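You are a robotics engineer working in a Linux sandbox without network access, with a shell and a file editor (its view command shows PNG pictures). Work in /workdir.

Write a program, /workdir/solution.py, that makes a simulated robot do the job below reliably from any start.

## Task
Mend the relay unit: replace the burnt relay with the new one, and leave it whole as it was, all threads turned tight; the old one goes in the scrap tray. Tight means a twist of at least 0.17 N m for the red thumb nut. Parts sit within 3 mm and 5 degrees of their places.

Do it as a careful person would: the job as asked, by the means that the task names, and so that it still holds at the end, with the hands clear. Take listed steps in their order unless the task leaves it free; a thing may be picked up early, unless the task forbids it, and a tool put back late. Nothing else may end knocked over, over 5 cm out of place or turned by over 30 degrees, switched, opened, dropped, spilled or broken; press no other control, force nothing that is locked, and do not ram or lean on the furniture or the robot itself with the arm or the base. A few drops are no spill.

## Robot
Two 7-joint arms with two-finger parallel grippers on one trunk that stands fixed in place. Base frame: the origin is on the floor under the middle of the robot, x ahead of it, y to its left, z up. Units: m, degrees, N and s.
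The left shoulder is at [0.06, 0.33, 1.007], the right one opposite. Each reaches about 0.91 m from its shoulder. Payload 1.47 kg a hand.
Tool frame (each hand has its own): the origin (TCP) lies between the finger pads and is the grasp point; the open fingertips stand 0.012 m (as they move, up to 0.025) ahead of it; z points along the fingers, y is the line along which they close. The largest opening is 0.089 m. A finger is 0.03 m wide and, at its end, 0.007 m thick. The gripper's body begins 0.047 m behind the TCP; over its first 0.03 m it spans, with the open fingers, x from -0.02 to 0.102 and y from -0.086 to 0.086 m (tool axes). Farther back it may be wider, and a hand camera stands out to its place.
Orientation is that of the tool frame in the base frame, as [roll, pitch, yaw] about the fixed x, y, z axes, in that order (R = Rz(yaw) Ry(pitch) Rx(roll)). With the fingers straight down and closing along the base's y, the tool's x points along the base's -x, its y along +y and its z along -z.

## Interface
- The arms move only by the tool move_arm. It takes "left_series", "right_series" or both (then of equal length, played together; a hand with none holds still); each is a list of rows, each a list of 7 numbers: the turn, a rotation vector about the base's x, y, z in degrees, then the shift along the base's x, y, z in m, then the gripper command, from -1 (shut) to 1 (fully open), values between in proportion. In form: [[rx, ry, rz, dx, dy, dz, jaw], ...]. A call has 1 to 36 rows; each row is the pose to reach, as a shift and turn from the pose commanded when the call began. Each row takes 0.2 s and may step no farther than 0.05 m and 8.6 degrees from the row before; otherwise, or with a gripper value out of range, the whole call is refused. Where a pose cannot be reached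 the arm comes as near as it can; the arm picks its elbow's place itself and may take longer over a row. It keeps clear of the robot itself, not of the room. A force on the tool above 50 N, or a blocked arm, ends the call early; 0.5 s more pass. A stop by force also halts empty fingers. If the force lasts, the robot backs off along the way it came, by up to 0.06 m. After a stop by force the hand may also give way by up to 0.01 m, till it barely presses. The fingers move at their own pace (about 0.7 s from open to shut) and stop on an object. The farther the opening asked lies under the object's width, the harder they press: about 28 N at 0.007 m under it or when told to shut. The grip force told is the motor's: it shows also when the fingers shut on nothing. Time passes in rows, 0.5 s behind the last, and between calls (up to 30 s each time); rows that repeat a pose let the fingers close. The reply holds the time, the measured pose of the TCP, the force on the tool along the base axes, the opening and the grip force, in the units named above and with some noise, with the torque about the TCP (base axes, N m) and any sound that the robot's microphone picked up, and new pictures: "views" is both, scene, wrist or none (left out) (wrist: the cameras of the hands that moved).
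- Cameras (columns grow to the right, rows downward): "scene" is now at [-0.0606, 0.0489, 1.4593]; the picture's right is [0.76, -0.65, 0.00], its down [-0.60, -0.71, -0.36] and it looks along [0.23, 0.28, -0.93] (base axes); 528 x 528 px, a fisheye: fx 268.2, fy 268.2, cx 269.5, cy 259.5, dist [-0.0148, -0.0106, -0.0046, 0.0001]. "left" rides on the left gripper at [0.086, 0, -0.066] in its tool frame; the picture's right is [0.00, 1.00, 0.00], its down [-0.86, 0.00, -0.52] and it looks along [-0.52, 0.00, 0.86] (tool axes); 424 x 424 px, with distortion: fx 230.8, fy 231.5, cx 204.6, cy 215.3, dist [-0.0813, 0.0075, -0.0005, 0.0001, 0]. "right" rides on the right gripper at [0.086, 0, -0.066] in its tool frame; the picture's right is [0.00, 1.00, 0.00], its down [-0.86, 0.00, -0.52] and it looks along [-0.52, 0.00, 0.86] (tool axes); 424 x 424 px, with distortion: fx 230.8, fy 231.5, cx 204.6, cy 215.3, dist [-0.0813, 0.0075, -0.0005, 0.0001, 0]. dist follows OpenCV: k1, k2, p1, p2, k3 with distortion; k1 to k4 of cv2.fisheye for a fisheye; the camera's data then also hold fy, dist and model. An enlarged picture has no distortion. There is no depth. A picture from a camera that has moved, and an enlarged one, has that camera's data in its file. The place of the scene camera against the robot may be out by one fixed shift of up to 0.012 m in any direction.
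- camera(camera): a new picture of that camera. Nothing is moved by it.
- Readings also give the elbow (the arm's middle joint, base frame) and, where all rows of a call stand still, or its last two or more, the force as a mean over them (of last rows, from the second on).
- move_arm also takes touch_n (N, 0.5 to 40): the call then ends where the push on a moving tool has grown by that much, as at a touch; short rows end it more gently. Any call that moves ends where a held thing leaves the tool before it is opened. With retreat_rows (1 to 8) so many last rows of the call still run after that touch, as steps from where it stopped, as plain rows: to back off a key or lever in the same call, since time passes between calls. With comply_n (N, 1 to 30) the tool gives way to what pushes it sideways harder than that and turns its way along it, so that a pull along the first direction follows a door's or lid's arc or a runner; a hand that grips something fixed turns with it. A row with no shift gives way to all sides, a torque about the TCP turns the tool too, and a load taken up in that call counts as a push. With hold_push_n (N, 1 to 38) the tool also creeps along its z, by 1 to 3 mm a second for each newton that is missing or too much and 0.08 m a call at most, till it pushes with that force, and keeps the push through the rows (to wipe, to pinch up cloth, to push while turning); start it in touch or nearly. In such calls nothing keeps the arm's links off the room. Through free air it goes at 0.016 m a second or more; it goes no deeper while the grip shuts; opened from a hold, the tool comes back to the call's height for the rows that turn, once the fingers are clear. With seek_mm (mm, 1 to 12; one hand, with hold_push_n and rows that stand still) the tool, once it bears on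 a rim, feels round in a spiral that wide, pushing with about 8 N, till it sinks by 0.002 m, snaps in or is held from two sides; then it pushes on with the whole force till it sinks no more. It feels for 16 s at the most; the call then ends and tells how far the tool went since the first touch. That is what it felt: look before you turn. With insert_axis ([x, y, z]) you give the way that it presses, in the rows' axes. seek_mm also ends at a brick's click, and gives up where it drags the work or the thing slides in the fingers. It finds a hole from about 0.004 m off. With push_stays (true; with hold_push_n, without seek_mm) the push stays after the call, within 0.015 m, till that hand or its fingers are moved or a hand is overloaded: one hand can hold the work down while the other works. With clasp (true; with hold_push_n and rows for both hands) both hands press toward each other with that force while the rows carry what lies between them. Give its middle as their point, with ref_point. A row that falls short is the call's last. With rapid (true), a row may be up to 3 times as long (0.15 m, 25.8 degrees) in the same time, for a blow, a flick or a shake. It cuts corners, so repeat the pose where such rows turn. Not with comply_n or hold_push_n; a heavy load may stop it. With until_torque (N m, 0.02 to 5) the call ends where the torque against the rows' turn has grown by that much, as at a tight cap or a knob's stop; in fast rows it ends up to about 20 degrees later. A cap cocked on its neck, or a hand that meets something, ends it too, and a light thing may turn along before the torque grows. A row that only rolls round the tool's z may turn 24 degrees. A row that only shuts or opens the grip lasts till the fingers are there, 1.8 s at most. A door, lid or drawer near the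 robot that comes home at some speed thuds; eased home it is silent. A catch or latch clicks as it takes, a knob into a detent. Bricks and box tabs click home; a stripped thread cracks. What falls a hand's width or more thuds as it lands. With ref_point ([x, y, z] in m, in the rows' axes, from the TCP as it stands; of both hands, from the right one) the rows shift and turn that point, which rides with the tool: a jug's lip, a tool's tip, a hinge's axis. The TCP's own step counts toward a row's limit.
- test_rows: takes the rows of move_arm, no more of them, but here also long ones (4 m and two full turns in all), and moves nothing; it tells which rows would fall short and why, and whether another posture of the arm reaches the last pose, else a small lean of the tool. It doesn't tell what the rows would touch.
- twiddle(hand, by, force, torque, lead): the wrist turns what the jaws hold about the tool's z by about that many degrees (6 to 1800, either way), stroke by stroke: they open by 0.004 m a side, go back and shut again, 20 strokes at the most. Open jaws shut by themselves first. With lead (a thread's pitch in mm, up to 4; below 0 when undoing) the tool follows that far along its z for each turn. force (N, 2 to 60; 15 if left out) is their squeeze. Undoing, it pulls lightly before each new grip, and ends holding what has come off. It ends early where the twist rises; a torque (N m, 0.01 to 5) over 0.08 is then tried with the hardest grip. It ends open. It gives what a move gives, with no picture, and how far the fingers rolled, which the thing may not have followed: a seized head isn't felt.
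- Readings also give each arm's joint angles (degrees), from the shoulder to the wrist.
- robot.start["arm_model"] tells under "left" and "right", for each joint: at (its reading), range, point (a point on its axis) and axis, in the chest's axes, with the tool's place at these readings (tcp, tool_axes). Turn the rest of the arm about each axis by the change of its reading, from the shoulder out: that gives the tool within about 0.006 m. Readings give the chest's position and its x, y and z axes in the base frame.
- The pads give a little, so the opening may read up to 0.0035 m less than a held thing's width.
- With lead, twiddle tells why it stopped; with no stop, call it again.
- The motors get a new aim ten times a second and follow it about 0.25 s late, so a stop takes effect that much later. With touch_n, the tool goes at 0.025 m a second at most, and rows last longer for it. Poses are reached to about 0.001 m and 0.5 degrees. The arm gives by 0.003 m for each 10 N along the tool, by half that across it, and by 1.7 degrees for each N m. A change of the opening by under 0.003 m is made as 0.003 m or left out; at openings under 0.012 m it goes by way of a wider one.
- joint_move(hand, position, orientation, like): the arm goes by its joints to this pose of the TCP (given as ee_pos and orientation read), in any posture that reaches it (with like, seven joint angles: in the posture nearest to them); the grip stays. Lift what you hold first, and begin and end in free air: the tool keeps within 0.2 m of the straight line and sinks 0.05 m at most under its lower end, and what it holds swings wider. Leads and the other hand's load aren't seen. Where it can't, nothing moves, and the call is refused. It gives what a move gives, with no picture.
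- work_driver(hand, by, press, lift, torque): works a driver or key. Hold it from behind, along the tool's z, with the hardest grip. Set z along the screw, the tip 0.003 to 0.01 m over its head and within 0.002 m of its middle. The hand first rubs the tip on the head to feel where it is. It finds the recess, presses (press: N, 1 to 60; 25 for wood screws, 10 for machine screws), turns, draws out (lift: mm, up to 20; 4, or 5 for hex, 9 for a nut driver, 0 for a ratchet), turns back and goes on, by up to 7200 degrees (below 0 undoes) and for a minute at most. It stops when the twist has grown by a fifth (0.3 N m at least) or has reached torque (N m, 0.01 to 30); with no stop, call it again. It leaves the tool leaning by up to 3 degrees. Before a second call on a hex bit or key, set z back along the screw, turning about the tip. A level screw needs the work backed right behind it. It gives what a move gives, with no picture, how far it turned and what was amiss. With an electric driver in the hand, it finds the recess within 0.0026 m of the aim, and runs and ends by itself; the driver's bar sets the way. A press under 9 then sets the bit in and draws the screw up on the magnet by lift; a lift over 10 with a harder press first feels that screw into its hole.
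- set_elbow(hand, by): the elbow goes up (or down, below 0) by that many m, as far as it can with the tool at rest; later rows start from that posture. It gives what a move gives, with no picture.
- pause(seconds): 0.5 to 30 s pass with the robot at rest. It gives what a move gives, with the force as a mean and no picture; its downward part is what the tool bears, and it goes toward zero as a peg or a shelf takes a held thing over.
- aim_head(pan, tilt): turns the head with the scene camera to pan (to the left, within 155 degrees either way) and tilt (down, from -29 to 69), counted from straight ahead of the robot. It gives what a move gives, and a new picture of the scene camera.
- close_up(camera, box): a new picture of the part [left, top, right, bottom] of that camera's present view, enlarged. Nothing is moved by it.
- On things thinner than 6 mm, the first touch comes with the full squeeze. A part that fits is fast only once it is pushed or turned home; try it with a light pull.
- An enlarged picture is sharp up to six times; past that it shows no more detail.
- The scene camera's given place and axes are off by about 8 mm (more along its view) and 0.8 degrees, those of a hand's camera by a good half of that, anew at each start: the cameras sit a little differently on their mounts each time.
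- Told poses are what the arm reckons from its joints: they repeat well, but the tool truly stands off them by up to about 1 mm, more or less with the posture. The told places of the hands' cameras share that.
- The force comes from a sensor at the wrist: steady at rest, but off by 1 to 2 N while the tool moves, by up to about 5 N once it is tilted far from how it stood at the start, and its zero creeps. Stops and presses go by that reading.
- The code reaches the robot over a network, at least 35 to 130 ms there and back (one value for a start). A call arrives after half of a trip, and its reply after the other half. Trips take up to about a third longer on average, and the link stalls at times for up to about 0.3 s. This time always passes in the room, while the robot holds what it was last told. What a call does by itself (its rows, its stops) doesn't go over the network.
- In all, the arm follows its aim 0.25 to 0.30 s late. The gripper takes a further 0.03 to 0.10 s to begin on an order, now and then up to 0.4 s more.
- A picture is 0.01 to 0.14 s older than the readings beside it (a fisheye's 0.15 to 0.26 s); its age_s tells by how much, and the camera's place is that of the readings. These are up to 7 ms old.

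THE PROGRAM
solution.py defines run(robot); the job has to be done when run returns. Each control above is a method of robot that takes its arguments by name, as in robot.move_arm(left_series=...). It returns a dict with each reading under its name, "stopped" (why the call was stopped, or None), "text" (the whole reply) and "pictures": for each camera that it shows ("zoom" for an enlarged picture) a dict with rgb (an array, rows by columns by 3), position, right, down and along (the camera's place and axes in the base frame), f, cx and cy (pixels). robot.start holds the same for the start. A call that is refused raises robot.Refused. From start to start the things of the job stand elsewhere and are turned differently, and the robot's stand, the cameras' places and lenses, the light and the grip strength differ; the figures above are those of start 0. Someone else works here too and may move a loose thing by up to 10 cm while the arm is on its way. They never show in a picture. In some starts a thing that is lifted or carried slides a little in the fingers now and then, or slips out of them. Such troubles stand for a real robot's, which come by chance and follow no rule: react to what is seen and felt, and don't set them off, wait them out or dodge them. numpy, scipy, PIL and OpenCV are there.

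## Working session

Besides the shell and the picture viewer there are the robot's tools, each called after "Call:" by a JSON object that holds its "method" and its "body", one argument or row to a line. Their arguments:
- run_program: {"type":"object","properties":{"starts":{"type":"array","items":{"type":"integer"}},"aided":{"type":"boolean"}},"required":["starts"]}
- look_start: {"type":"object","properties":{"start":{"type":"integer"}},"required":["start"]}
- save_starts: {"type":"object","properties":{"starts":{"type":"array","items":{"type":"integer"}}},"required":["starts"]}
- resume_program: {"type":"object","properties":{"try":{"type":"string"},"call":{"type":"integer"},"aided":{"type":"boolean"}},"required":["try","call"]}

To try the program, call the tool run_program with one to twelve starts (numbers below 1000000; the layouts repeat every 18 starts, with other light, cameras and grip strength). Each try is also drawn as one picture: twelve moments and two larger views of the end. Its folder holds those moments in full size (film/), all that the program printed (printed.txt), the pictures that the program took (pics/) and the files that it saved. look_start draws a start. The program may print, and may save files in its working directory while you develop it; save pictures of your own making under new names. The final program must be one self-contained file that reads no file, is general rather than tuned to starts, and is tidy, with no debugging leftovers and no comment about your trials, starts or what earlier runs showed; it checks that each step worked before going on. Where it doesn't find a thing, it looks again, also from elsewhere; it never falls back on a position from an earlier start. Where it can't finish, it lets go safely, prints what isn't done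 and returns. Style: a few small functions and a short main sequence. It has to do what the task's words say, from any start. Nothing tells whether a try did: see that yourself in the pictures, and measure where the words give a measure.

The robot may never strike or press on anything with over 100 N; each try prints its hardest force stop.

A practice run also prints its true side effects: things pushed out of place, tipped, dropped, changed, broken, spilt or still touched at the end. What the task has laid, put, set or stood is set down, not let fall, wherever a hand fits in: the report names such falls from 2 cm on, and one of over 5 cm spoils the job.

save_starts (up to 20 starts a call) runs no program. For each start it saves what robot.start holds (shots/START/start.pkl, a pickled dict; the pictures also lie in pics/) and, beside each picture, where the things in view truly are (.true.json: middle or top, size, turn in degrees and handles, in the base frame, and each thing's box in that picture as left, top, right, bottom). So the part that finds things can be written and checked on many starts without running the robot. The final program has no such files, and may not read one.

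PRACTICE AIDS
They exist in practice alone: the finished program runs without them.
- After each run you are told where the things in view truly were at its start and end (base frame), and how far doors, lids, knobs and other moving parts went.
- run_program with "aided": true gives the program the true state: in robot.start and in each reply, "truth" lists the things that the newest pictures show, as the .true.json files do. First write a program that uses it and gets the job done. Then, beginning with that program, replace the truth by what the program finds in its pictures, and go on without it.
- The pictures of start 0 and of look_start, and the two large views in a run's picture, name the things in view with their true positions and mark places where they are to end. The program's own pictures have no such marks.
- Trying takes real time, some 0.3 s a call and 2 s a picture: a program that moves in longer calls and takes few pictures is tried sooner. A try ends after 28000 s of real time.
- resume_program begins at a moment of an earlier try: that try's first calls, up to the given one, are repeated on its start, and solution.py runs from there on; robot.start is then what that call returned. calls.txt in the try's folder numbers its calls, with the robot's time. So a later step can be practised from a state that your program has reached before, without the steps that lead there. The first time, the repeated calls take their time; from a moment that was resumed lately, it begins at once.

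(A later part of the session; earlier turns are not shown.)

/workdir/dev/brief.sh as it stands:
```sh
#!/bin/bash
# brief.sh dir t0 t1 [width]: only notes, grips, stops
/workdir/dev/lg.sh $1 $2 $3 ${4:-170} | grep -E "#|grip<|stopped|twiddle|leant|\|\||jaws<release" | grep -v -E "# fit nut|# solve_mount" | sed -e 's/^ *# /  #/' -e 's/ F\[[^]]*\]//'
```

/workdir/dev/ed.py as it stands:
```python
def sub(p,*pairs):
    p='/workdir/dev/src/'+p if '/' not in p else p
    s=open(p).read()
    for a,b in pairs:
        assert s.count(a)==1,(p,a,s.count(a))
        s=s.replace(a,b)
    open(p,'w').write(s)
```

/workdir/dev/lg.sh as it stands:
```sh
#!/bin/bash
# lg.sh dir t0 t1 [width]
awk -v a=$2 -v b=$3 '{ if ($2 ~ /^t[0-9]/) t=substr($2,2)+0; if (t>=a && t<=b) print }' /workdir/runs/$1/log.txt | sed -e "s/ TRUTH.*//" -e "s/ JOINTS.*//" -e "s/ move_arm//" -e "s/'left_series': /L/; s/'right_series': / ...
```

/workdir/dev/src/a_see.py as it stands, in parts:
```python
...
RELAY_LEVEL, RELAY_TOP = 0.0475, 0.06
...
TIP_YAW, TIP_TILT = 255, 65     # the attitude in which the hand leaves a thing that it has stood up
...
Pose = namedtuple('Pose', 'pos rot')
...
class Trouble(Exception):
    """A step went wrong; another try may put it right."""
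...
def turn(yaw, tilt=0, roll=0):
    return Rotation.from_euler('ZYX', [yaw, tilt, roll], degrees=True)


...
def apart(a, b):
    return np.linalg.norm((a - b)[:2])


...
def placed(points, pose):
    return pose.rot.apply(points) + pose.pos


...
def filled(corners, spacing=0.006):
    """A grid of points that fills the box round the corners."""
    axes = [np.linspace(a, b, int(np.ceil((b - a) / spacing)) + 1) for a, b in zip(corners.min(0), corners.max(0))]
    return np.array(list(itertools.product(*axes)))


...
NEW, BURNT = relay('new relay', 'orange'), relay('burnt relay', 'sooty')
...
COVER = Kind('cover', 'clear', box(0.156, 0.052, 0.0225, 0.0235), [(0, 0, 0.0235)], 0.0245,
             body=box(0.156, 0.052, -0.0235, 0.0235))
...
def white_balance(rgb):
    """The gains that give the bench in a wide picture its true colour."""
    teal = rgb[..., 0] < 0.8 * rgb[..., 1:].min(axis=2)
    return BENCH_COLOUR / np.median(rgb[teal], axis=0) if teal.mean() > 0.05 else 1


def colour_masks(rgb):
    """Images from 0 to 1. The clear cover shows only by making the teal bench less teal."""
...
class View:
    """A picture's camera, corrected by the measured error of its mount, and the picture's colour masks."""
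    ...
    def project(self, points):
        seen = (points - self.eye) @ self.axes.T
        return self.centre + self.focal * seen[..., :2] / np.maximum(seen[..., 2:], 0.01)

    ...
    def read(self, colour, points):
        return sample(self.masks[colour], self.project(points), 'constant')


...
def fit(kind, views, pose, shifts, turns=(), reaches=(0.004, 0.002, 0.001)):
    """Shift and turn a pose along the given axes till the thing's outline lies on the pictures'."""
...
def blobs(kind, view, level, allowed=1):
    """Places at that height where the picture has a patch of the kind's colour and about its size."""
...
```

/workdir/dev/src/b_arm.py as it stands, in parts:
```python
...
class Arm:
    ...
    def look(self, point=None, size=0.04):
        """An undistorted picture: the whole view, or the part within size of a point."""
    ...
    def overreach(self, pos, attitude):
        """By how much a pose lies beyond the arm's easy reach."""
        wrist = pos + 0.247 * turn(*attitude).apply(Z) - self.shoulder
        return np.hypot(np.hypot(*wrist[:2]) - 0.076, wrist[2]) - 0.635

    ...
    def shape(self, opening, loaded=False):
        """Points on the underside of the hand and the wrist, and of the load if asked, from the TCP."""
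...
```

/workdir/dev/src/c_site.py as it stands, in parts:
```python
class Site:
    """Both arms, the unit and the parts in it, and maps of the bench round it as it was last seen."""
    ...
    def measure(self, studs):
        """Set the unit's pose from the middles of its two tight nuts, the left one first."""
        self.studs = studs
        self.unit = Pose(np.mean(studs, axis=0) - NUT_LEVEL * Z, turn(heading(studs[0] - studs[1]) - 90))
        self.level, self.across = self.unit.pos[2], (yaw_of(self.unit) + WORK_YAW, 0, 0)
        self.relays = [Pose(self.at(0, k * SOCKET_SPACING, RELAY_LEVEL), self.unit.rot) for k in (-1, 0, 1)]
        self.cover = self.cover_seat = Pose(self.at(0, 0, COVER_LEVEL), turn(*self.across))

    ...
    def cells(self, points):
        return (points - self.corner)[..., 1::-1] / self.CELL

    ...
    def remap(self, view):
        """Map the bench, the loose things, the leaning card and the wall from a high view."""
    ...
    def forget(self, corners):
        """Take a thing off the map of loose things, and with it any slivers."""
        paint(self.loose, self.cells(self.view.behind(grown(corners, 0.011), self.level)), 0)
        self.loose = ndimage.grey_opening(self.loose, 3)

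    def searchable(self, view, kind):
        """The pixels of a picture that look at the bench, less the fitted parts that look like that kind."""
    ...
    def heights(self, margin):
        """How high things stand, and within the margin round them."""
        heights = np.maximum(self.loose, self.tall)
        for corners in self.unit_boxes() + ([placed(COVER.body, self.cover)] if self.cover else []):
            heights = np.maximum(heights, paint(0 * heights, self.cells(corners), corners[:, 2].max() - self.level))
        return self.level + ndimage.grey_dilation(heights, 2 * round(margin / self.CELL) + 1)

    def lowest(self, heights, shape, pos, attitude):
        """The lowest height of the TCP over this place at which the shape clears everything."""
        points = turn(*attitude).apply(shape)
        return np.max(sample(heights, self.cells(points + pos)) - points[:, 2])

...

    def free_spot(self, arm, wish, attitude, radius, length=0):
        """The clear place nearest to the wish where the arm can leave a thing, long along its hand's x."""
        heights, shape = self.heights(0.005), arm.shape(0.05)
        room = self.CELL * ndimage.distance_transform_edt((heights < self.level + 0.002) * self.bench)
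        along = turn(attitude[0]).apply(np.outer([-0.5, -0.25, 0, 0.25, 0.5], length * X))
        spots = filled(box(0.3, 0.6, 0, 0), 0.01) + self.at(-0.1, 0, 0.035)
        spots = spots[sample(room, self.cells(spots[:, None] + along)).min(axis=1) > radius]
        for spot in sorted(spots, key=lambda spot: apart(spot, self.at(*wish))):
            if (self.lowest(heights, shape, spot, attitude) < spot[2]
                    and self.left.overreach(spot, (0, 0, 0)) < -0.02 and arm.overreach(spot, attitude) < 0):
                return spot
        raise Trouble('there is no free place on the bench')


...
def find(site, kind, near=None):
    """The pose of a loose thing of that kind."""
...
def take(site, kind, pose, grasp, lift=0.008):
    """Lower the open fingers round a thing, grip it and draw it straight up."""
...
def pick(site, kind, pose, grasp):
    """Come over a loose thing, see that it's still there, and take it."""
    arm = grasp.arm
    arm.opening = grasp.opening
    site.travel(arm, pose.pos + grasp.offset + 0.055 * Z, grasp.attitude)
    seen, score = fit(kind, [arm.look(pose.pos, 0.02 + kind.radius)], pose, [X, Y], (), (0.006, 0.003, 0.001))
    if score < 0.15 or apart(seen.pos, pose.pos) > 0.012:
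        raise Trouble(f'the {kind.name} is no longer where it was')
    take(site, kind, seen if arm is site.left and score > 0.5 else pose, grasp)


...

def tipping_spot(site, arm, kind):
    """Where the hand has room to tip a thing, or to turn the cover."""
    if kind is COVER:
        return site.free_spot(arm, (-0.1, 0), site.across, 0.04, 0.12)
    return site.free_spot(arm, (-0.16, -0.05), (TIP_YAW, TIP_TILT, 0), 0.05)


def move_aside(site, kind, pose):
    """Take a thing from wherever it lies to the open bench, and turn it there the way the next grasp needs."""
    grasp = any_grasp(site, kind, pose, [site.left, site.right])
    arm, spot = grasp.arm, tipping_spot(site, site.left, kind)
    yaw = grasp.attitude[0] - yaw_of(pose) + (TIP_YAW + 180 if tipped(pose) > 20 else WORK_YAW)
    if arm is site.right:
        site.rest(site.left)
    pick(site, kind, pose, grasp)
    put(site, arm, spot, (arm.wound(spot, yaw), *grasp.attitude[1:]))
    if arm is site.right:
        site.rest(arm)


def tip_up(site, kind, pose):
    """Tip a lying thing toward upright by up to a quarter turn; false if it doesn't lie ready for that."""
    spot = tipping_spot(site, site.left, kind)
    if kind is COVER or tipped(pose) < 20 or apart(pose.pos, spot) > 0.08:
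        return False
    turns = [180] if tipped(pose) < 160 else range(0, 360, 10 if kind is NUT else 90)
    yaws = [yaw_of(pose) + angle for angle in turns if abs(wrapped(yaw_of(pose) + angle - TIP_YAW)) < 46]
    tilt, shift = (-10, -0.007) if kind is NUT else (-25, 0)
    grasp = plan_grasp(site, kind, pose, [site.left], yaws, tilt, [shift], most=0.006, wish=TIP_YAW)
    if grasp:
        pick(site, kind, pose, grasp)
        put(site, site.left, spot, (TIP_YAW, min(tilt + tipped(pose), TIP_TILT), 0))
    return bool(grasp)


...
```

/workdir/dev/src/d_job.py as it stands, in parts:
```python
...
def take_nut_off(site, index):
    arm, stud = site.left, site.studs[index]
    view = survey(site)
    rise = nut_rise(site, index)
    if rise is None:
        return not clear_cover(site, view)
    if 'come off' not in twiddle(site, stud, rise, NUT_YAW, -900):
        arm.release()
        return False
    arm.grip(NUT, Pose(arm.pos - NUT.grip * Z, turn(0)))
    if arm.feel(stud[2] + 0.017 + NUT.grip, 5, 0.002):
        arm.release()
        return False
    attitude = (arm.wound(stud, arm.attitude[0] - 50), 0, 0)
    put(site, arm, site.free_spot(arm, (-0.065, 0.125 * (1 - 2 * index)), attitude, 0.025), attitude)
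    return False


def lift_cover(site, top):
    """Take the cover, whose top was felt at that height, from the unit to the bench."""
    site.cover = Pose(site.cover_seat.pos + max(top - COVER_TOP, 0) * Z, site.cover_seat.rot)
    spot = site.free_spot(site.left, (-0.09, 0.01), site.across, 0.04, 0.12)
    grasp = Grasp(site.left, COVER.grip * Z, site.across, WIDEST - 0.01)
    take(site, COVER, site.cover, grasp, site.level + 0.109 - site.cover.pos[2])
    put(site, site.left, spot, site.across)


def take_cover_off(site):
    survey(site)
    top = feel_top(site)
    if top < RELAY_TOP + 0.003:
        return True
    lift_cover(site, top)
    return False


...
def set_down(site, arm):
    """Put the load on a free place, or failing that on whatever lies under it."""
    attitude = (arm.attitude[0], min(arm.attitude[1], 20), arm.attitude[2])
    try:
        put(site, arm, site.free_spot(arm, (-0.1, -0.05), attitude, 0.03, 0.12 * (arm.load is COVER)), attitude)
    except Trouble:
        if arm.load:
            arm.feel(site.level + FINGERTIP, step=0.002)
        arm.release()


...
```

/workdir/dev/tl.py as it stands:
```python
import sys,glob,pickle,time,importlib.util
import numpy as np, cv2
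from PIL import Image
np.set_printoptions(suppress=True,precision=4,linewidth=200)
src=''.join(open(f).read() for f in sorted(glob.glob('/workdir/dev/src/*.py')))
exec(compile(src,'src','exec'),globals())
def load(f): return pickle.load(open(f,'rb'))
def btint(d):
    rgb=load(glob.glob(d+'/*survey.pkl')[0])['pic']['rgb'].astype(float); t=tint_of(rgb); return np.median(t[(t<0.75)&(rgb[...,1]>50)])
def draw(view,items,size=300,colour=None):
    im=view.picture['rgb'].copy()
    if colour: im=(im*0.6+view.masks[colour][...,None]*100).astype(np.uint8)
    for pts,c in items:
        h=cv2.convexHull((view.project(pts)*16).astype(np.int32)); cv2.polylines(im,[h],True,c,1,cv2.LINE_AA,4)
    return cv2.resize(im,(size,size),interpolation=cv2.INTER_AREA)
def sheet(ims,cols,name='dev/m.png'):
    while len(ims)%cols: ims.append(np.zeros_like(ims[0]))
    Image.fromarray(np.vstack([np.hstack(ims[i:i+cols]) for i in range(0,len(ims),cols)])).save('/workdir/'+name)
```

```bash
cd /workdir; dev/lg.sh 014_start13 560 640 220; dev/brief.sh 014_start0 930 1010 200; dev/brief.sh 014_start14 0 5000 200 | grep -B14 -A8 "does not go"; grep -h "" runs/014_start7/printed.txt
```

```text
137 t560.0 travel<nut_rise<take_nut_off {L7} [0.5996,0.0314,0.8642] [75,0,0] gap 0.038 F[-0.2,0.2,-0.2]
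138 t560.0 look<nut_rise<take_nut_off
      # fit nut -> (P([0.5999,0.0314,0.8169],yaw 0,tip 0),0.0000)
      # nut_rise  -> None
139 t562.6 travel<rise<survey<take_cover_off {L7} [0.5494,0.0982,0.9001] [90,0,0] gap 0.0 F[-0.1,-0.1,-0.1]
140 t565.2 swing<rise<survey<take_cover_off joint_move {} [0.4803,0.1486,1.0903] [0,0,0] gap 0.0 F[-0.1,0.0,-0.3]
141 t565.2 look<survey<take_cover_off
142 t568.2 swing<travel<feel_top<take_cover_off joint_move {} [0.5498,0.098,0.9002] [90,0,0] gap 0.0 F[-0.2,0.0,-0.2]
143 t570.0 travel<feel_top<take_cover_off {L6} [0.5999,0.0989,0.8743] [90,0,0] gap 0.0 F[0.1,0.0,-0.2]
144 t572.5 feel<feel_top<take_cover_off {L9,touch_n: 2.5} [0.6001,0.0982,0.8474] [90,0,0] gap 0.0 F[-0.1,-0.1,-0.1]
145 t576.9 feel<feel_top<take_cover_off {L32,touch_n: 2} [0.6005,0.098,0.8311] [90,0,0] gap 0.0 F[0.1,0.0,0.6] || stopped in row 19 touch
146 t577.8 feel_top<take_cover_off {L1} [0.6002,0.0982,0.8512] [90,0,0] gap 0.0 F[0.1,0.3,-0.2]
      # feel_top  -> 0.0667
147 t579.9 travel<take<lift_cover<take_cover_off {L4} [0.5995,0.0985,0.8428] [90,0,0] gap 0.0788 F[0.1,0.0,0.0]
148 t582.3 feel<take<lift_cover<take_cover_off {L9,touch_n: 4} [0.5989,0.0983,0.8079] [90,0,0] gap 0.0788 F[0.1,0.0,-0.2]
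149 t584.1 jaws<grip<take<lift_cover {L1} [0.5996,0.0984,0.8081] [90,0,0] gap 0.052 F[0.0,-0.1,0.2]
150 t588.1 feel<take<lift_cover<take_cover_off {L17,touch_n: 8} [0.5993,0.0988,0.8738] [90,0,0] gap 0.052 F[0.0,0.0,-1.5]
      # PRINT INJECTED drop of cover at [0.5439,0.1149,0.8645] row 6 of 16
151 t593.5 travel<put<lift_cover<take_cover_off {L16} [0.5435,0.1143,0.8946] [90,0,0] gap 0.0 F[-0.1,0.3,-0.4]
      # PRINT the cover slipped out of the fingers; looking again
152 t595.1 travel<rise<survey<take_cover_off {L5} [0.5498,0.0986,0.8996] [90,0,0] gap 0.0 F[0.0,0.0,-0.2]
153 t597.8 swing<rise<survey<take_cover_off joint_move {} [0.48,0.1482,1.09] [0,0,0] gap 0.0 F[-0.3,0.1,-0.3]
154 t597.8 look<survey<take_cover_off
155 t600.6 swing<travel<feel_top<take_cover_off joint_move {} [0.5495,0.0989,0.8994] [90,0,0] gap 0.0 F[0.0,0.2,-0.3]
156 t602.4 travel<feel_top<take_cover_off {L6} [0.5996,0.0981,0.8745] [90,0,0] gap 0.0 F[0.0,0.0,-0.2]
157 t604.8 feel<feel_top<take_cover_off {L9,touch_n: 2.5} [0.5996,0.0982,0.8473] [90,0,0] gap 0.0 F[-0.3,0.1,-0.1]
158 t610.7 feel<feel_top<take_cover_off {L32,touch_n: 2} [0.5996,0.0979,0.8245] [90,0,0] gap 0.0 F[-0.5,0.3,0.2] || stopped in row 26 touch
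159 t611.7 feel_top<take_cover_off {L1} [0.5998,0.0978,0.8451] [90,0,0] gap 0.0 F[-0.3,0.1,-0.4]
      # feel_top  -> 0.0601
160 t613.4 travel<find_burnt_socket {L5} [0.6002,0.1288,0.8899] [90,0,0] gap 0.07 F[-0.2,0.1,-0.5]
161 t613.4 look<find_burnt_socket
162 t616.0 travel<rise<survey<find {L6} [0.5498,0.0987,0.9] [90,0,0] gap 0.0 F[0.0,0.3,-0.4]
163 t618.6 swing<rise<survey<find joint_move {} [0.4801,0.1489,1.0907] [0,0,0] gap 0.0 F[0.0,0.8,-0.4]
164 t618.6 look<survey<find<scrap_old_relay
165 t620.2 swing<travel<inspect<find {L1} [0.4801,0.1483,1.0901] [0,0,0] gap 0.07 F[0.0,0.2,-0.4]
166 t622.9 swing<travel<inspect<find joint_move {} [0.5495,0.098,0.9] [90,0,0] gap 0.07 F[0.0,0.4,-0.3]
167 t625.5 travel<inspect<find<scrap_old_relay {L10} [0.6021,0.2734,0.8849] [90,0,0] gap 0.07 F[-0.1,0.3,-0.5]
168 t625.5 look<inspect<find<scrap_old_relay
169 t627.5 travel<inspect<find<scrap_old_relay {L6} [0.6019,0.2032,0.8855] [90,0,0] gap 0.07 F[-0.1,0.1,-0.5]
170 t627.5 look<inspect<find<scrap_old_relay
      # best_pose tray -> (P([0.6062,0.2748,0.7509],yaw 176,tip 0),0.5230)
171 t630.6 travel<feel_top<scrap_old_relay {L8} [0.5997,0.0976,0.8744] [90,0,0] gap 0.0 F[0.1,0.2,-0.3]
172 t633.1 feel<feel_top<scrap_old_relay {L9,touch_n: 2.5} [0.5999,0.0987,0.8475] [90,0,0] gap 0.0 F[-0.1,0.3,-0.6]
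173 t639.0 feel<feel_top<scrap_old_relay {L32,touch_n: 2} [0.6002,0.0981,0.8245] [90,0,0] gap 0.0 F[-0.1,0.1,-0.1] || stopped in row 26 touch
174 t640.0 feel_top<scrap_old_relay {L1} [0.6,0.0985,0.8444] [90,0,0] gap 0.0 F[-0.1,0.1,-0.3]
      # feel_top  -> 0.0601
  #best_pose nut -> (P([0.5199,0.228,0.7465],yaw 142,tip 0),0.8582)
  #plan_grasp nut -> G(left,[0.0,0.0,21.5],[122.0,0.0,0.0],0.042)
334 t950.4 jaws<grip<take<pick {L1} [0.5199,0.228,0.7682] [122,0,0] gap 0.0
  #PRINT the fingers missed the nut; looking again
335 t951.3 jaws<release<let_go {L1} [0.5199,0.228,0.7682] [122,0,0] gap 0.0119
  #nut_rise  -> None
  #best_pose nut -> (P([0.5207,0.1707,0.7465],yaw 35,tip 0),0.8616)
  #plan_grasp nut -> G(left,[0.0,0.0,21.5],[35.0,0.0,0.0],0.042)
357 t986.3 jaws<grip<take<pick {L1} [0.5212,0.1705,0.7677] [35,0,0] gap 0.024
  #PRINT INJECTED drop of nut at [0.6,0.2164,0.8587] row 17 of 19
  #PRINT the nut slipped out of the fingers; looking again
  #nut_rise  -> 0.0048
367 t1007.4 feel<twiddle<put_nut_on {L6,touch_n: 4} [0.5999,0.2163,0.8397] [75,0,0] gap 0.0381
257 t823.2 feel<plug_in_new_relay {L30,touch_n: 20} [0.5992,0.1505,0.8046] [90,0,-2] gap 0.0281 || stopped in row 12 touch
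258 t824.2 jaws<release<plug_in_new_relay {L1} [0.5992,0.1505,0.8046] [90,0,-2] gap 0.04
262 t835.6 feel<feel_top<plug_in_new_relay {L32,touch_n: 2} [0.6016,0.1493,0.8245] [90,0,0] gap 0.0 || stopped in row 25 touch
  #feel_top  -> 0.0599
266 t846.3 feel<feel_top<put_cover_on {L32,touch_n: 2} [0.6007,0.15,0.8247] [90,0,0] gap 0.0 || stopped in row 26 touch
  #feel_top  -> 0.0601
  #best_pose cover -> (P([0.4113,0.2294,0.7636],yaw 90,tip 0),0.5716)
  #plan_grasp cover -> G(left,[0.0,0.0,24.5],[90.0,0.0,0.0],0.070)
  #fit cover -> (P([0.4108,0.2294,0.7636],yaw 90,tip 0),0.5632)
281 t868.1 jaws<grip<take<pick {L1} [0.4108,0.2292,0.7879] [90,0,0] gap 0.052
  #bring cover -> 0.8079
285 t879.7 feel<seat<put_cover_on {L25,touch_n: 2.5} [0.6007,0.1488,0.8185] [90,0,0] gap 0.052 || stopped in row 9 touch
286 t897.0 seat<put_cover_on {L5,hold_push_n: 8,seek_mm: 4} [0.6001,0.1463,0.8172] [93,0,0] gap 0.0531 || the left tool went since the first touch: [-0.0008,-0.0025,-0.0013]
  #seat  -> False
  #PRINT the cover does not go over the studs; looking again
287 t898.1 feel<let_go {L4,touch_n: 8} [0.5999,0.146,0.8173] [93,0,0] gap 0.0531 || stopped in row 3 touch
288 t899.1 jaws<release<let_go {L1} [0.5999,0.146,0.8173] [93,0,0] gap 0.0655
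292 t908.9 feel<feel_top<put_cover_on {L32,touch_n: 2} [0.6009,0.1502,0.8312] [90,0,0] gap 0.0 || stopped in row 19 touch
  #feel_top  -> 0.0666
  #nut_rise  -> None
  #best_pose nut -> (P([0.5315,0.249,0.7471],yaw 143,tip 0),0.8554)
  #plan_grasp nut -> G(left,[0.0,0.0,21.5],[103.0,0.0,0.0],0.042)
314 t942.5 jaws<grip<take<pick {L1} [0.5317,0.2485,0.7684] [103,0,0] gap 0.0237
t587.7 INJECTED drop of cover at [0.7004, 0.0992, 0.8744] row 17 of 17
t596.5 the cover slipped out of the fingers; looking again
t685.1 INJECTED drop of burnt relay at [0.7003, 0.0992, 0.8058] row 1 of 6
t689.6 the burnt relay slipped out of the fingers; looking again
t807.3 INJECTED drop of new relay at [0.7003, 0.0997, 0.8058] row 3 of 30
t813.5 the new relay slipped out of the fingers; looking again
t857.9 the new relay is not to be seen; looking again
t1259.9 INJECTED drop of nut at [0.6402, -0.0196, 0.808] row 2 of 13
t1264.2 the nut slipped out of the fingers; looking again
t1300.2 INJECTED drop of nut at [0.6343, -0.0193, 0.809] row 2 of 13
t1304.5 the nut slipped out of the fingers; looking again
t1716.1 The relay unit is mended.
t1721.3 calls 625 cpu 26 elbow y 0.355
```

```bash
cd /workdir/dev; python3 - <<'E'
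from ed import sub
sub('c_site.py',
('''    def free_spot(self, arm, wish, attitude, radius, length=0):
        """The clear place nearest to the wish where the arm can leave a thing, long along its hand's x."""
''','''    def free_spot(self, arm, wish, attitudes, radius, length=0):
        """The clear place nearest to the wish for a thing, long along the hand's x, and for the hand in these attitudes."""
'''),
("along = turn(attitude[0]).apply","along = turn(attitudes[0][0]).apply"),
('''            if (self.lowest(heights, shape, spot, attitude) < spot[2]
                    and self.left.overreach(spot, (0, 0, 0)) < -0.02 and arm.overreach(spot, attitude) < 0):
                return spot
''','''            if self.left.overreach(spot, (0, 0, 0)) < -0.02 and all(
                    arm.overreach(spot, way) < 0 and self.lowest(heights, shape, spot, way) < spot[2] for way in attitudes):
                return spot
'''),
("(-0.1, 0), site.across, 0.04, 0.12)","(-0.1, 0), [site.across], 0.04, 0.12)"),
("(-0.16, -0.05), (TIP_YAW, TIP_TILT, 0), 0.05)","(-0.16, -0.05), [(TIP_YAW, TIP_TILT, 0), (TIP_YAW, TIP_TILT - 95, 0)], 0.05)"),
)
sub('d_job.py',
("0.125 * (1 - 2 * index)), attitude, 0.025)","0.125 * (1 - 2 * index)), [attitude], 0.025)"),
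("(-0.09, 0.01), site.across, 0.04, 0.12)","(-0.09, 0.01), [site.across], 0.04, 0.12)"),
("(-0.1, -0.05), attitude, 0.03,","(-0.1, -0.05), [attitude], 0.03,"))
E
cat > t_map.py <<'E'
from tl import *
import re
class FakeRobot:
    def __init__(s,i): s.start=load(f'shots/{i%18}/start.pkl')
def view_of(D,side='left'):
    a=D['arms'][side]; return View(D['pic'],a['mount'],colour_masks(a['gains']*D['pic']['rgb']))
def site_for(f):
    D=load(f); a=D['arms']['left']; i=int(f.split('start')[1].split('/')[0])
    site=Site(FakeRobot(i)); site.left.mount=a['mount']
    U=UNITS[i%18]; site.measure([np.array([U[0],U[1]+s*0.067,0.814]) for s in (1,-1)])
    view=View(D['pic'],a['mount'],colour_masks(white_balance(D['pic']['rgb'])*D['pic']['rgb']))
    return site,view,D
UNITS=[(.6,.15),(.6,.15),(.6,.1),(.6,.15),(.65,.1),(.55,.1),(.6,.1),(.7,.1),(.6,.1),(.65,.1),(.55,.1),(.65,.2),(.65,.1),(.6,.1),(.6,.15),(.65,.2),(.6,.2),(.55,.1)]
def map_image(site,marks=()):
    h=site.heights(0)-0.74; im=cv2.applyColorMap(np.uint8(np.clip(np.sqrt(np.maximum(h,0)/0.3),0,1)*255),cv2.COLORMAP_TURBO)[...,::-1].copy()
    im[site.bench==0]//=2
    for p in marks: cv2.circle(im,tuple(int(c) for c in site.cells(p)),4,(255,255,255),-1)
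    return im
def truth(D,name): return [t for t in D['truth'] or [] if t['name']==name]
if __name__=='__main__':
    ims=[]
    for d in sys.argv[1:]:
        L=[l for l in open(d+'/log.txt') if 'look<survey<find<make_ready' in l]
        if len(L)<2: continue
        n=[int(l.split()[0]) for l in L if float(l.split()[1][1:])>500][0]
        f=f'{d}/{n:04d}_survey.pkl'
        site,view,D=site_for(f); site.remap(view)
        names={t['name']:t for t in D['truth']}
        c=[t for k,t in names.items() if 'cover' in k][0]; site.cover=Pose(np.array(c['centre']),turn(90))
        r=[t for k,t in names.items() if 'new relay' in k][0]; site.forget(placed(NEW.body,Pose(np.array(r['centre']),turn(0))))
        try: sp=[tipping_spot(site,site.left,NEW)]
        except Trouble: sp=[]
        print(d,'cover',(site.cover.pos-site.unit.pos).round(3),'relay',(r['centre']-site.unit.pos).round(3),[(p-site.unit.pos).round(3) for p in sp])
        ims+=[map_image(site,sp)]
    sheet(ims,4)
E
cd ..; python3 dev/t_map.py runs/012_start* runs/014_start{0,1,4,7,11,14,16,17}
```

```text
Traceback (most recent call last):
  File "/workdir/dev/t_map.py", line 30, in <module>
    r=[t for k,t in names.items() if 'new relay' in k][0]; site.forget(placed(NEW.body,Pose(np.array(r['centre']),turn(0))))
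      ~~~~~~~~~~~~~~~~~~~~~~~~~~~~~~~~~~~~~~~~~~~~~~~~^^^
IndexError: list index out of range
```

```bash
cd /workdir; python3 - <<'E'
import pickle
D=pickle.load(open('runs/014_start4/0373_survey.pkl','rb'))
for t in D['truth']: print(t)
E
```

```text
{'name': 'clear relay cover', 'centre': [0.52, 0.17, 0.764], 'size': [0.156, 0.052, 0.047], 'yaw': -90.0, 'tilt': 0, 'foot_top_z': [0.74, 0.787]}
{'name': 'relay', 'centre': [0.65, 0.142, 0.782], 'size': [0.028, 0.028, 0.037], 'yaw': -90.0, 'tilt': 0, 'foot_top_z': [0.763, 0.8]}
{'name': 'relay', 'centre': [0.499, 0.024, 0.754], 'size': [0.028, 0.028, 0.037], 'yaw': -105.0, 'tilt': 90, 'foot_top_z': [0.74, 0.768]}
{'name': 'relay', 'centre': [0.65, 0.058, 0.782], 'size': [0.028, 0.028, 0.037], 'yaw': -90.0, 'tilt': 0, 'foot_top_z': [0.763, 0.8]}
{'name': 'red thumb nut', 'centre': [0.581, 0.219, 0.747], 'size': [0.025, 0.024, 0.014], 'yaw': -51.0, 'tilt': 0, 'foot_top_z': [0.74, 0.754]}
{'name': 'red thumb nut', 'centre': [0.591, -0.022, 0.747], 'size': [0.025, 0.024, 0.014], 'yaw': -73.0, 'tilt': 0, 'foot_top_z': [0.74, 0.754]}
{'name': 'burnt relay', 'centre': [0.678, 0.304, 0.758], 'size': [0.028, 0.028, 0.037], 'yaw': 0.0, 'tilt': 90, 'foot_top_z': [0.744, 0.772]}
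{'name': 'switcher scrap', 'top': [0.677, 0.296, 0.744], 'size': [0.104, 0.084], 'yaw': -123.0}
{'name': 'scrap tray', 'centre': [0.677, 0.296, 0.751], 'size': [0.11, 0.09, 0.022], 'yaw': -123.0, 'tilt': 0, 'foot_top_z': [0.74, 0.762]}
```

```bash
cd /workdir; sed -i "s/r=\[t for k,t in names.items() if 'new relay' in k\]\[0\]/r=min(truth(D,'relay'),key=lambda t:t['centre'][2])/" dev/t_map.py; python3 dev/t_map.py runs/012_start* runs/014_start{0,1,4,7,11,14,16,17}
```

```text
runs/012_start21 cover [-0.13   0.08   0.024] relay [-0.15  -0.049  0.018] [array([-0.15 , -0.14 ,  0.035])]
runs/012_start23 cover [-0.181 -0.171  0.024] relay [-0.081 -0.131  0.018] [array([-0.13 ,  0.19 ,  0.035])]
runs/012_start26 cover [-0.14   0.05   0.024] relay [-0.13  -0.091  0.018] []
runs/012_start27 cover [-0.159  0.07   0.024] relay [-0.149 -0.05   0.018] []
runs/012_start28 cover [-0.139  0.209  0.024] relay [-0.149 -0.052  0.018] [array([-0.15 , -0.05 ,  0.035])]
runs/012_start29 cover [-0.129  0.069  0.024] relay [-0.15  -0.049  0.018] []
runs/012_start30 cover [-0.14   0.069  0.024] relay [-0.15  -0.051  0.018] []
runs/012_start33 cover [-0.121  0.071  0.024] relay [-0.151 -0.051  0.018] []
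runs/012_start35 cover [-0.099  0.01   0.024] relay [-0.148 -0.11   0.018] []
runs/012_start36 cover [-0.179  0.07   0.024] relay [-0.149 -0.051  0.018] [array([-0.13 , -0.08 ,  0.035])]
runs/012_start38 cover [-0.12   0.02   0.024] relay [-0.15  -0.109  0.018] []
runs/012_start52 cover [-0.13   0.071  0.024] relay [-0.15  -0.049  0.018] []
runs/014_start0 cover [-0.19   0.08   0.024] relay [-0.12  -0.082  0.018] [array([-0.15 , -0.06 ,  0.035])]
runs/014_start1 cover [-0.131  0.071  0.024] relay [-0.151 -0.051  0.018] []
runs/014_start4 cover [-0.13   0.07   0.024] relay [-0.15  -0.051  0.018] []
runs/014_start7 cover [-0.17   0.079  0.024] relay [-0.141 -0.071  0.018] [array([-0.12 , -0.06 ,  0.035])]
runs/014_start11 cover [-0.131  0.079  0.024] relay [-0.151 -0.049  0.018] [array([-0.15 , -0.14 ,  0.035])]
runs/014_start14 cover [-0.19   0.08   0.024] relay [-0.129 -0.06   0.018] [array([-0.13 , -0.06 ,  0.035])]
runs/014_start16 cover [-0.12   0.07   0.024] relay [-0.15  -0.052  0.018] []
runs/014_start17 cover [-0.129  0.19   0.024] relay [-0.149 -0.051  0.018] [array([-0.15 , -0.05 ,  0.035])]
```

```bash
cd /workdir/dev; python3 - <<'E'
from ed import sub
sub('c_site.py',
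('''    seen, score = fit(kind, [arm.look(pose.pos, 0.02 + kind.radius)], pose, [X, Y], (), (0.006, 0.003, 0.001))
    if score < 0.15 or apart(seen.pos, pose.pos) > 0.012:
        raise Trouble(f'the {kind.name} is no longer where it was')
    take(site, kind, seen if arm is site.left and score > 0.5 else pose, grasp)
''','''    view = arm.look(pose.pos, 0.02 + kind.radius)
    seen, score = fit(kind, [view], pose, [X, Y], (), (0.006, 0.003, 0.001))
    seen = seen if score > 0.5 else pose
    if apart(seen.pos, pose.pos) > 0.012 or view.read('teal', placed(filled(0.7 * kind.corners), seen)).mean() > 0.4:
        raise Trouble(f'the {kind.name} is no longer where it was')
    take(site, kind, seen if arm is site.left else pose, grasp)
'''),
('''def tipping_spot(site, arm, kind):
    """Where the hand has room to tip a thing, or to turn the cover."""
    if kind is COVER:
        return site.free_spot(arm, (-0.1, 0), [site.across], 0.04, 0.12)
    return site.free_spot(arm, (-0.16, -0.05), [(TIP_YAW, TIP_TILT, 0), (TIP_YAW, TIP_TILT - 95, 0)], 0.05)
''','''def open_spot(site, kind):
    """Where the left hand has room to tip a small thing; for the cover, a place well aside of that."""
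    if kind is COVER:
        return site.free_spot(site.left, (-0.14, 0.18), [site.across], 0.04, 0.12)
    return site.free_spot(site.left, (-0.16, -0.05), [(TIP_YAW, TIP_TILT, 0), (TIP_YAW, TIP_TILT - 95, 0)], 0.05)
'''),
("arm, spot = grasp.arm, tipping_spot(site, site.left, kind)","arm, spot = grasp.arm, open_spot(site, kind)"),
("    spot = tipping_spot(site, site.left, kind)\n","    spot = open_spot(site, kind)\n"))
sub('d_job.py',
("    spot = site.free_spot(site.left, (-0.09, 0.01), [site.across], 0.04, 0.12)\n","    spot = open_spot(site, COVER)\n"),
('''    if top < RELAY_TOP + 0.003:
        return True
    lift_cover(site, top)
    return False
''','''    if top > RELAY_TOP + 0.003:
        lift_cover(site, top)
    elif site.cover is None:
        move_aside(site, COVER, find(site, COVER))
    else:
        return True
    return False
'''))
E
cd ..; dev/brief.sh 014_start6 70 200 200; dev/brief.sh 014_start7 800 900 200
```

```text
  #fit new relay -> (P([0.5212,0.0598,0.7545],yaw -39,tip 96),0.7184)
42 t79.9 jaws<grip<take<pick {R1} [0.523,0.0565,0.7725] [-39,0,0] gap 0.0281
  #PRINT INJECTED drop of new relay at [0.5007,0.0539,0.8003] row 17 of 19
  #PRINT the new relay slipped out of the fingers; looking again
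45 t89.3 jaws<release<let_go {R1} [0.5002,0.0535,0.8301] [-146,0,0] gap 0.012
  #best_pose new relay -> (P([0.5011,0.0542,0.7553],yaw -147,tip 90),0.6221)
  #plan_grasp new relay -> None
  #plan_grasp new relay -> G(left,[0.0,0.0,17.5],[33.0,0.0,0.0],0.046)
  #fit new relay -> (P([0.5008,0.0541,0.7553],yaw -147,tip 90),0.8482)
62 t116.0 jaws<grip<take<pick {L1} [0.5009,0.0539,0.7729] [33,0,0] gap 0.0281
64 t120.2 travel<put<move_aside<make_ready {L17} [0.49,0.0521,0.7972] [109,0,0] gap 0.0 || stopped in row 13: the held thing left the tool
  #PRINT the new relay slipped out of the fingers; looking again
65 t121.2 jaws<release<let_go {L1} [0.4903,0.0525,0.7971] [109,0,0] gap 0.012
  #best_pose new relay -> (P([0.4956,0.0584,0.7553],yaw -99,tip 90),0.7258)
  #plan_grasp new relay -> None
  #plan_grasp new relay -> G(left,[0.0,0.0,17.5],[81.0,0.0,0.0],0.046)
  #fit new relay -> (P([0.4949,0.0583,0.7553],yaw -99,tip 90),0.8683)
80 t142.6 jaws<grip<take<pick {L1} [0.4946,0.0586,0.7727] [82,0,0] gap 0.0281
82 t147.1 travel<put<move_aside<make_ready {L14} [0.4834,0.0448,0.7972] [168,0,0] gap 0.0 || stopped in row 14: the held thing left the tool
  #PRINT the new relay slipped out of the fingers; looking again
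83 t148.1 jaws<release<let_go {L1} [0.4834,0.0449,0.7972] [168,0,0] gap 0.012
  #best_pose new relay -> (P([0.4898,0.0515,0.7553],yaw -30,tip 90),0.6097)
  #plan_grasp new relay -> None
  #plan_grasp new relay -> G(left,[0.0,0.0,17.5],[150.0,0.0,0.0],0.046)
  #fit new relay -> (P([0.4895,0.051,0.7553],yaw -30,tip 90),0.8517)
98 t172.8 jaws<grip<take<pick {L1} [0.4898,0.0512,0.7726] [150,0,0] gap 0.0281
102 t182.7 feel<put<move_aside<make_ready {L25,touch_n: 2.5} [0.4717,0.0506,0.7725] [-105,0,0] gap 0.0281 || stopped in row 12 touch
103 t183.7 jaws<release<put<move_aside {L1} [0.4718,0.0506,0.7725] [-105,0,0] gap 0.04
258 t802.8 feel<plug_in_new_relay {L19,touch_n: 25} [0.7005,0.0997,0.8059] [90,0,0] gap 0.0281 || heard: snap
259 t804.8 feel<plug_in_new_relay {L19,touch_n: 25} [0.7004,0.0997,0.8058] [90,0,0] gap 0.0281 || stopped in row 6 touch
260 t807.3 feel<plug_in_new_relay {L17,touch_n: 8} [0.7004,0.0997,0.8058] [90,0,0] gap 0.0281 || stopped in row 10 touch
  #PRINT INJECTED drop of new relay at [0.7003,0.0997,0.8058] row 3 of 30
  #PRINT the new relay slipped out of the fingers; looking again
262 t814.5 jaws<release<let_go {L1} [0.7001,0.0997,0.8332] [90,0,0] gap 0.0122
  #best_pose new relay -> (P([0.6968,0.1438,0.7533],yaw -177,tip 180),0.2877)
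  #best_pose new relay -> (P([0.6996,0.0983,0.7916],yaw 91,tip 4),0.6408)
  #plan_grasp new relay -> G(left,[0.0,0.0,17.5],[91.0,0.0,0.0],0.048)
  #fit new relay -> (P([0.6992,0.0978,0.7916],yaw 91,tip 4),0.6487)
277 t837.6 jaws<grip<take<pick {L1} [0.7002,0.0982,0.8092] [91,0,0] gap 0.0281
279 t843.0 travel<put<move_aside<make_ready {L18} [0.5493,0.0389,0.8157] [90,0,0] gap 0.0281 || heard: pop
281 t847.4 feel<put<move_aside<make_ready {L25,touch_n: 2.5} [0.5488,0.0395,0.786] [90,0,0] gap 0.0281 || stopped in row 10 touch
282 t848.4 jaws<release<put<move_aside {L1} [0.5487,0.0395,0.786] [90,0,0] gap 0.0399
  #PRINT the new relay is not to be seen; looking again
  #best_pose new relay -> (P([0.5484,0.0405,0.7653],yaw 90,tip 0),0.7306)
  #plan_grasp new relay -> G(left,[0.0,0.0,17.5],[90.0,0.0,0.0],0.046)
  #fit new relay -> (P([0.548,0.0406,0.7653],yaw 90,tip 0),0.8049)
303 t876.9 jaws<grip<take<pick {L1} [0.5478,0.0404,0.7832] [90,0,0] gap 0.0281
  #bring new relay -> 0.8062
307 t886.9 feel<seat<plug_in_new_relay {L25,touch_n: 2.5} [0.7004,0.0992,0.8145] [90,0,0] gap 0.0281 || stopped in row 11 touch
308 t895.8 seat<plug_in_new_relay {L5,hold_push_n: 8,seek_mm: 4} [0.6991,0.0992,0.8105] [90,0,-2] gap 0.0281 || the left tool went since the first touch: [-0.0013,0.0002,-0.0025] | sto
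  #seat  -> True
```

```bash
cd /workdir; dev/lg.sh 014_start7 847 868 200; ls runs/014_start7 | grep -E '^02(8|9)'
```

```text
281 t847.4 feel<put<move_aside<make_ready {L25,touch_n: 2.5} [0.5488,0.0395,0.786] [90,0,0] gap 0.0281 F[0.1,-0.4,0.8] || stopped in row 10 touch
282 t848.4 jaws<release<put<move_aside {L1} [0.5487,0.0395,0.786] [90,0,0] gap 0.0399 F[0.0,-0.3,0.5]
283 t849.4 release<put<move_aside<make_ready {L2} [0.549,0.0394,0.8201] [90,0,0] gap 0.0399 F[0.1,-0.4,-0.1]
284 t851.6 travel<rise<survey<find {L8} [0.6506,0.0996,0.9004] [90,0,0] gap 0.0 F[0.2,-0.5,0.5]
285 t854.2 swing<rise<survey<find joint_move {} [0.5797,0.1493,1.0907] [0,0,0] gap 0.0 F[0.3,-0.4,0.4]
286 t854.2 look<survey<find<make_ready
287 t856.3 swing<rise<survey<find joint_move {} [0.6361,0.0504,1.0206] [60,0,0] gap 0.0 F[0.1,-0.1,-0.1]
288 t856.3 look<survey<find<make_ready
289 t857.9 swing<rise<survey<find joint_move {} [0.6931,0.2529,1.0205] [110,0,0] gap 0.0 F[0.1,-0.1,0.1]
290 t857.9 look<survey<find<make_ready
      # PRINT the new relay is not to be seen; looking again
291 t860.6 swing<rise<survey<find joint_move {} [0.58,0.1496,1.0903] [0,0,0] gap 0.0 F[0.3,-0.4,0.3]
292 t860.6 look<survey<find<make_ready
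293 t862.2 swing<travel<inspect<find {L1} [0.5798,0.1494,1.0904] [0,0,0] gap 0.0699 F[0.2,-0.4,0.5]
294 t864.7 swing<travel<inspect<find joint_move {} [0.6496,0.0991,0.9015] [90,0,0] gap 0.0699 F[0.3,-0.4,0.7]
295 t866.8 travel<inspect<find<make_ready {L7} [0.5523,0.0716,0.8855] [90,0,0] gap 0.0699 F[0.2,-0.4,0.3]
296 t866.8 look<inspect<find<make_ready
0286_survey.jpg
0286_survey.pkl
0288_survey.jpg
0288_survey.pkl
0290_survey.jpg
0290_survey.pkl
0292_survey.jpg
0292_survey.pkl
0296_inspect.jpg
0296_inspect.pkl
0298_inspect.jpg
0298_inspect.pkl
```

```bash
cd /workdir; cat > dev/t_x.py <<'E'
from t_map import *
ims=[]
for n in (286,288,290,292):
    f=f'runs/014_start7/{n:04d}_survey.pkl'
    site,view,D=site_for(f)
    if n in (286,292): site.remap(view); keep=site
    site=keep; site.relays=[site.relays[0],site.relays[-1]]
    print(n,blobs(NEW,view,0.758),blobs(NEW,view,0.758,site.searchable(view,NEW)), [t['centre'] for t in truth(D,'relay')])
    ims.append(draw(view,[],450,'vivid'))
    p=view.project(np.array([0.5485,0.04,0.7775])).astype(int); print(p, view.picture['rgb'].shape)
    if 0<p.min() and p.max()<view.picture['rgb'].shape[0]:
        px=(white_balance(D['pic']['rgb'])*view.picture['rgb'])[p[1]-4:p[1]+5,p[0]-4:p[0]+5].reshape(-1,3); print(np.median(px,axis=0))
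sheet(ims,2)
E
python3 dev/t_x.py
```

```text
286 [array([ 0.6749, -0.2499,  0.758 ]), array([0.7096, 0.054 , 0.758 ]), array([0.7067, 0.1425, 0.758 ]), array([ 0.9549, -0.3051,  0.758 ]), array([ 1.0144, -0.2346,  0.758 ]), array([ 1.0744, -0.2539,  0.758 ]), array([1.4058, 0.1552, 0.758 ]), array([1.4208, 0.1956, 0.758 ])] [] [[0.7, 0.142, 0.782], [0.549, 0.041, 0.758], [0.7, 0.058, 0.782]]
[144 131] (424, 424, 3)
[189.1589 152.3684  80.5814]
288 [array([ 0.7554, -0.2149,  0.758 ]), array([0.7118, 0.0669, 0.758 ]), array([0.7115, 0.1588, 0.758 ]), array([ 1.0271, -0.0225,  0.758 ]), array([1.0199, 0.0057, 0.758 ]), array([1.0132, 0.0347, 0.758 ]), array([1.0175, 0.1379, 0.758 ]), array([1.0194, 0.1682, 0.758 ]), array([1.0228, 0.1997, 0.758 ]), array([1.4363, 0.2821, 0.758 ]), array([1.4547, 0.3382, 0.758 ]), array([1.4732, 0.397 , 0.758 ])] [] [[0.7, 0.142, 0.782], [0.549, 0.041, 0.758], [0.7, 0.058, 0.782]]
[253 123] (424, 424, 3)
[202.7273 172.0775 128.3333]
290 [] [] [[0.7, 0.142, 0.782], [0.549, 0.041, 0.758], [0.7, 0.058, 0.782]]
[379  32] (424, 424, 3)
[199.2    158.3654  73.6154]
292 [array([0.5525, 0.038 , 0.758 ]), array([ 0.6754, -0.2497,  0.758 ]), array([0.719 , 0.0494, 0.758 ]), array([0.7062, 0.1419, 0.758 ]), array([0.7259, 0.1421, 0.758 ]), array([ 0.9546, -0.3071,  0.758 ]), array([ 0.9699, -0.2556,  0.758 ]), array([ 1.0143, -0.2594,  0.758 ]), array([ 1.0774, -0.2533,  0.758 ]), array([ 1.082 , -0.2238,  0.758 ]), array([1.4064, 0.1552, 0.758 ]), array([1.4247, 0.195 , 0.758 ])] [array([0.5525, 0.038 , 0.758 ])] [[0.7, 0.142, 0.782], [0.549, 0.041, 0.758], [0.7, 0.058, 0.782]]
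[144 130] (424, 424, 3)
[202.0202 154.6519  81.3585]
```

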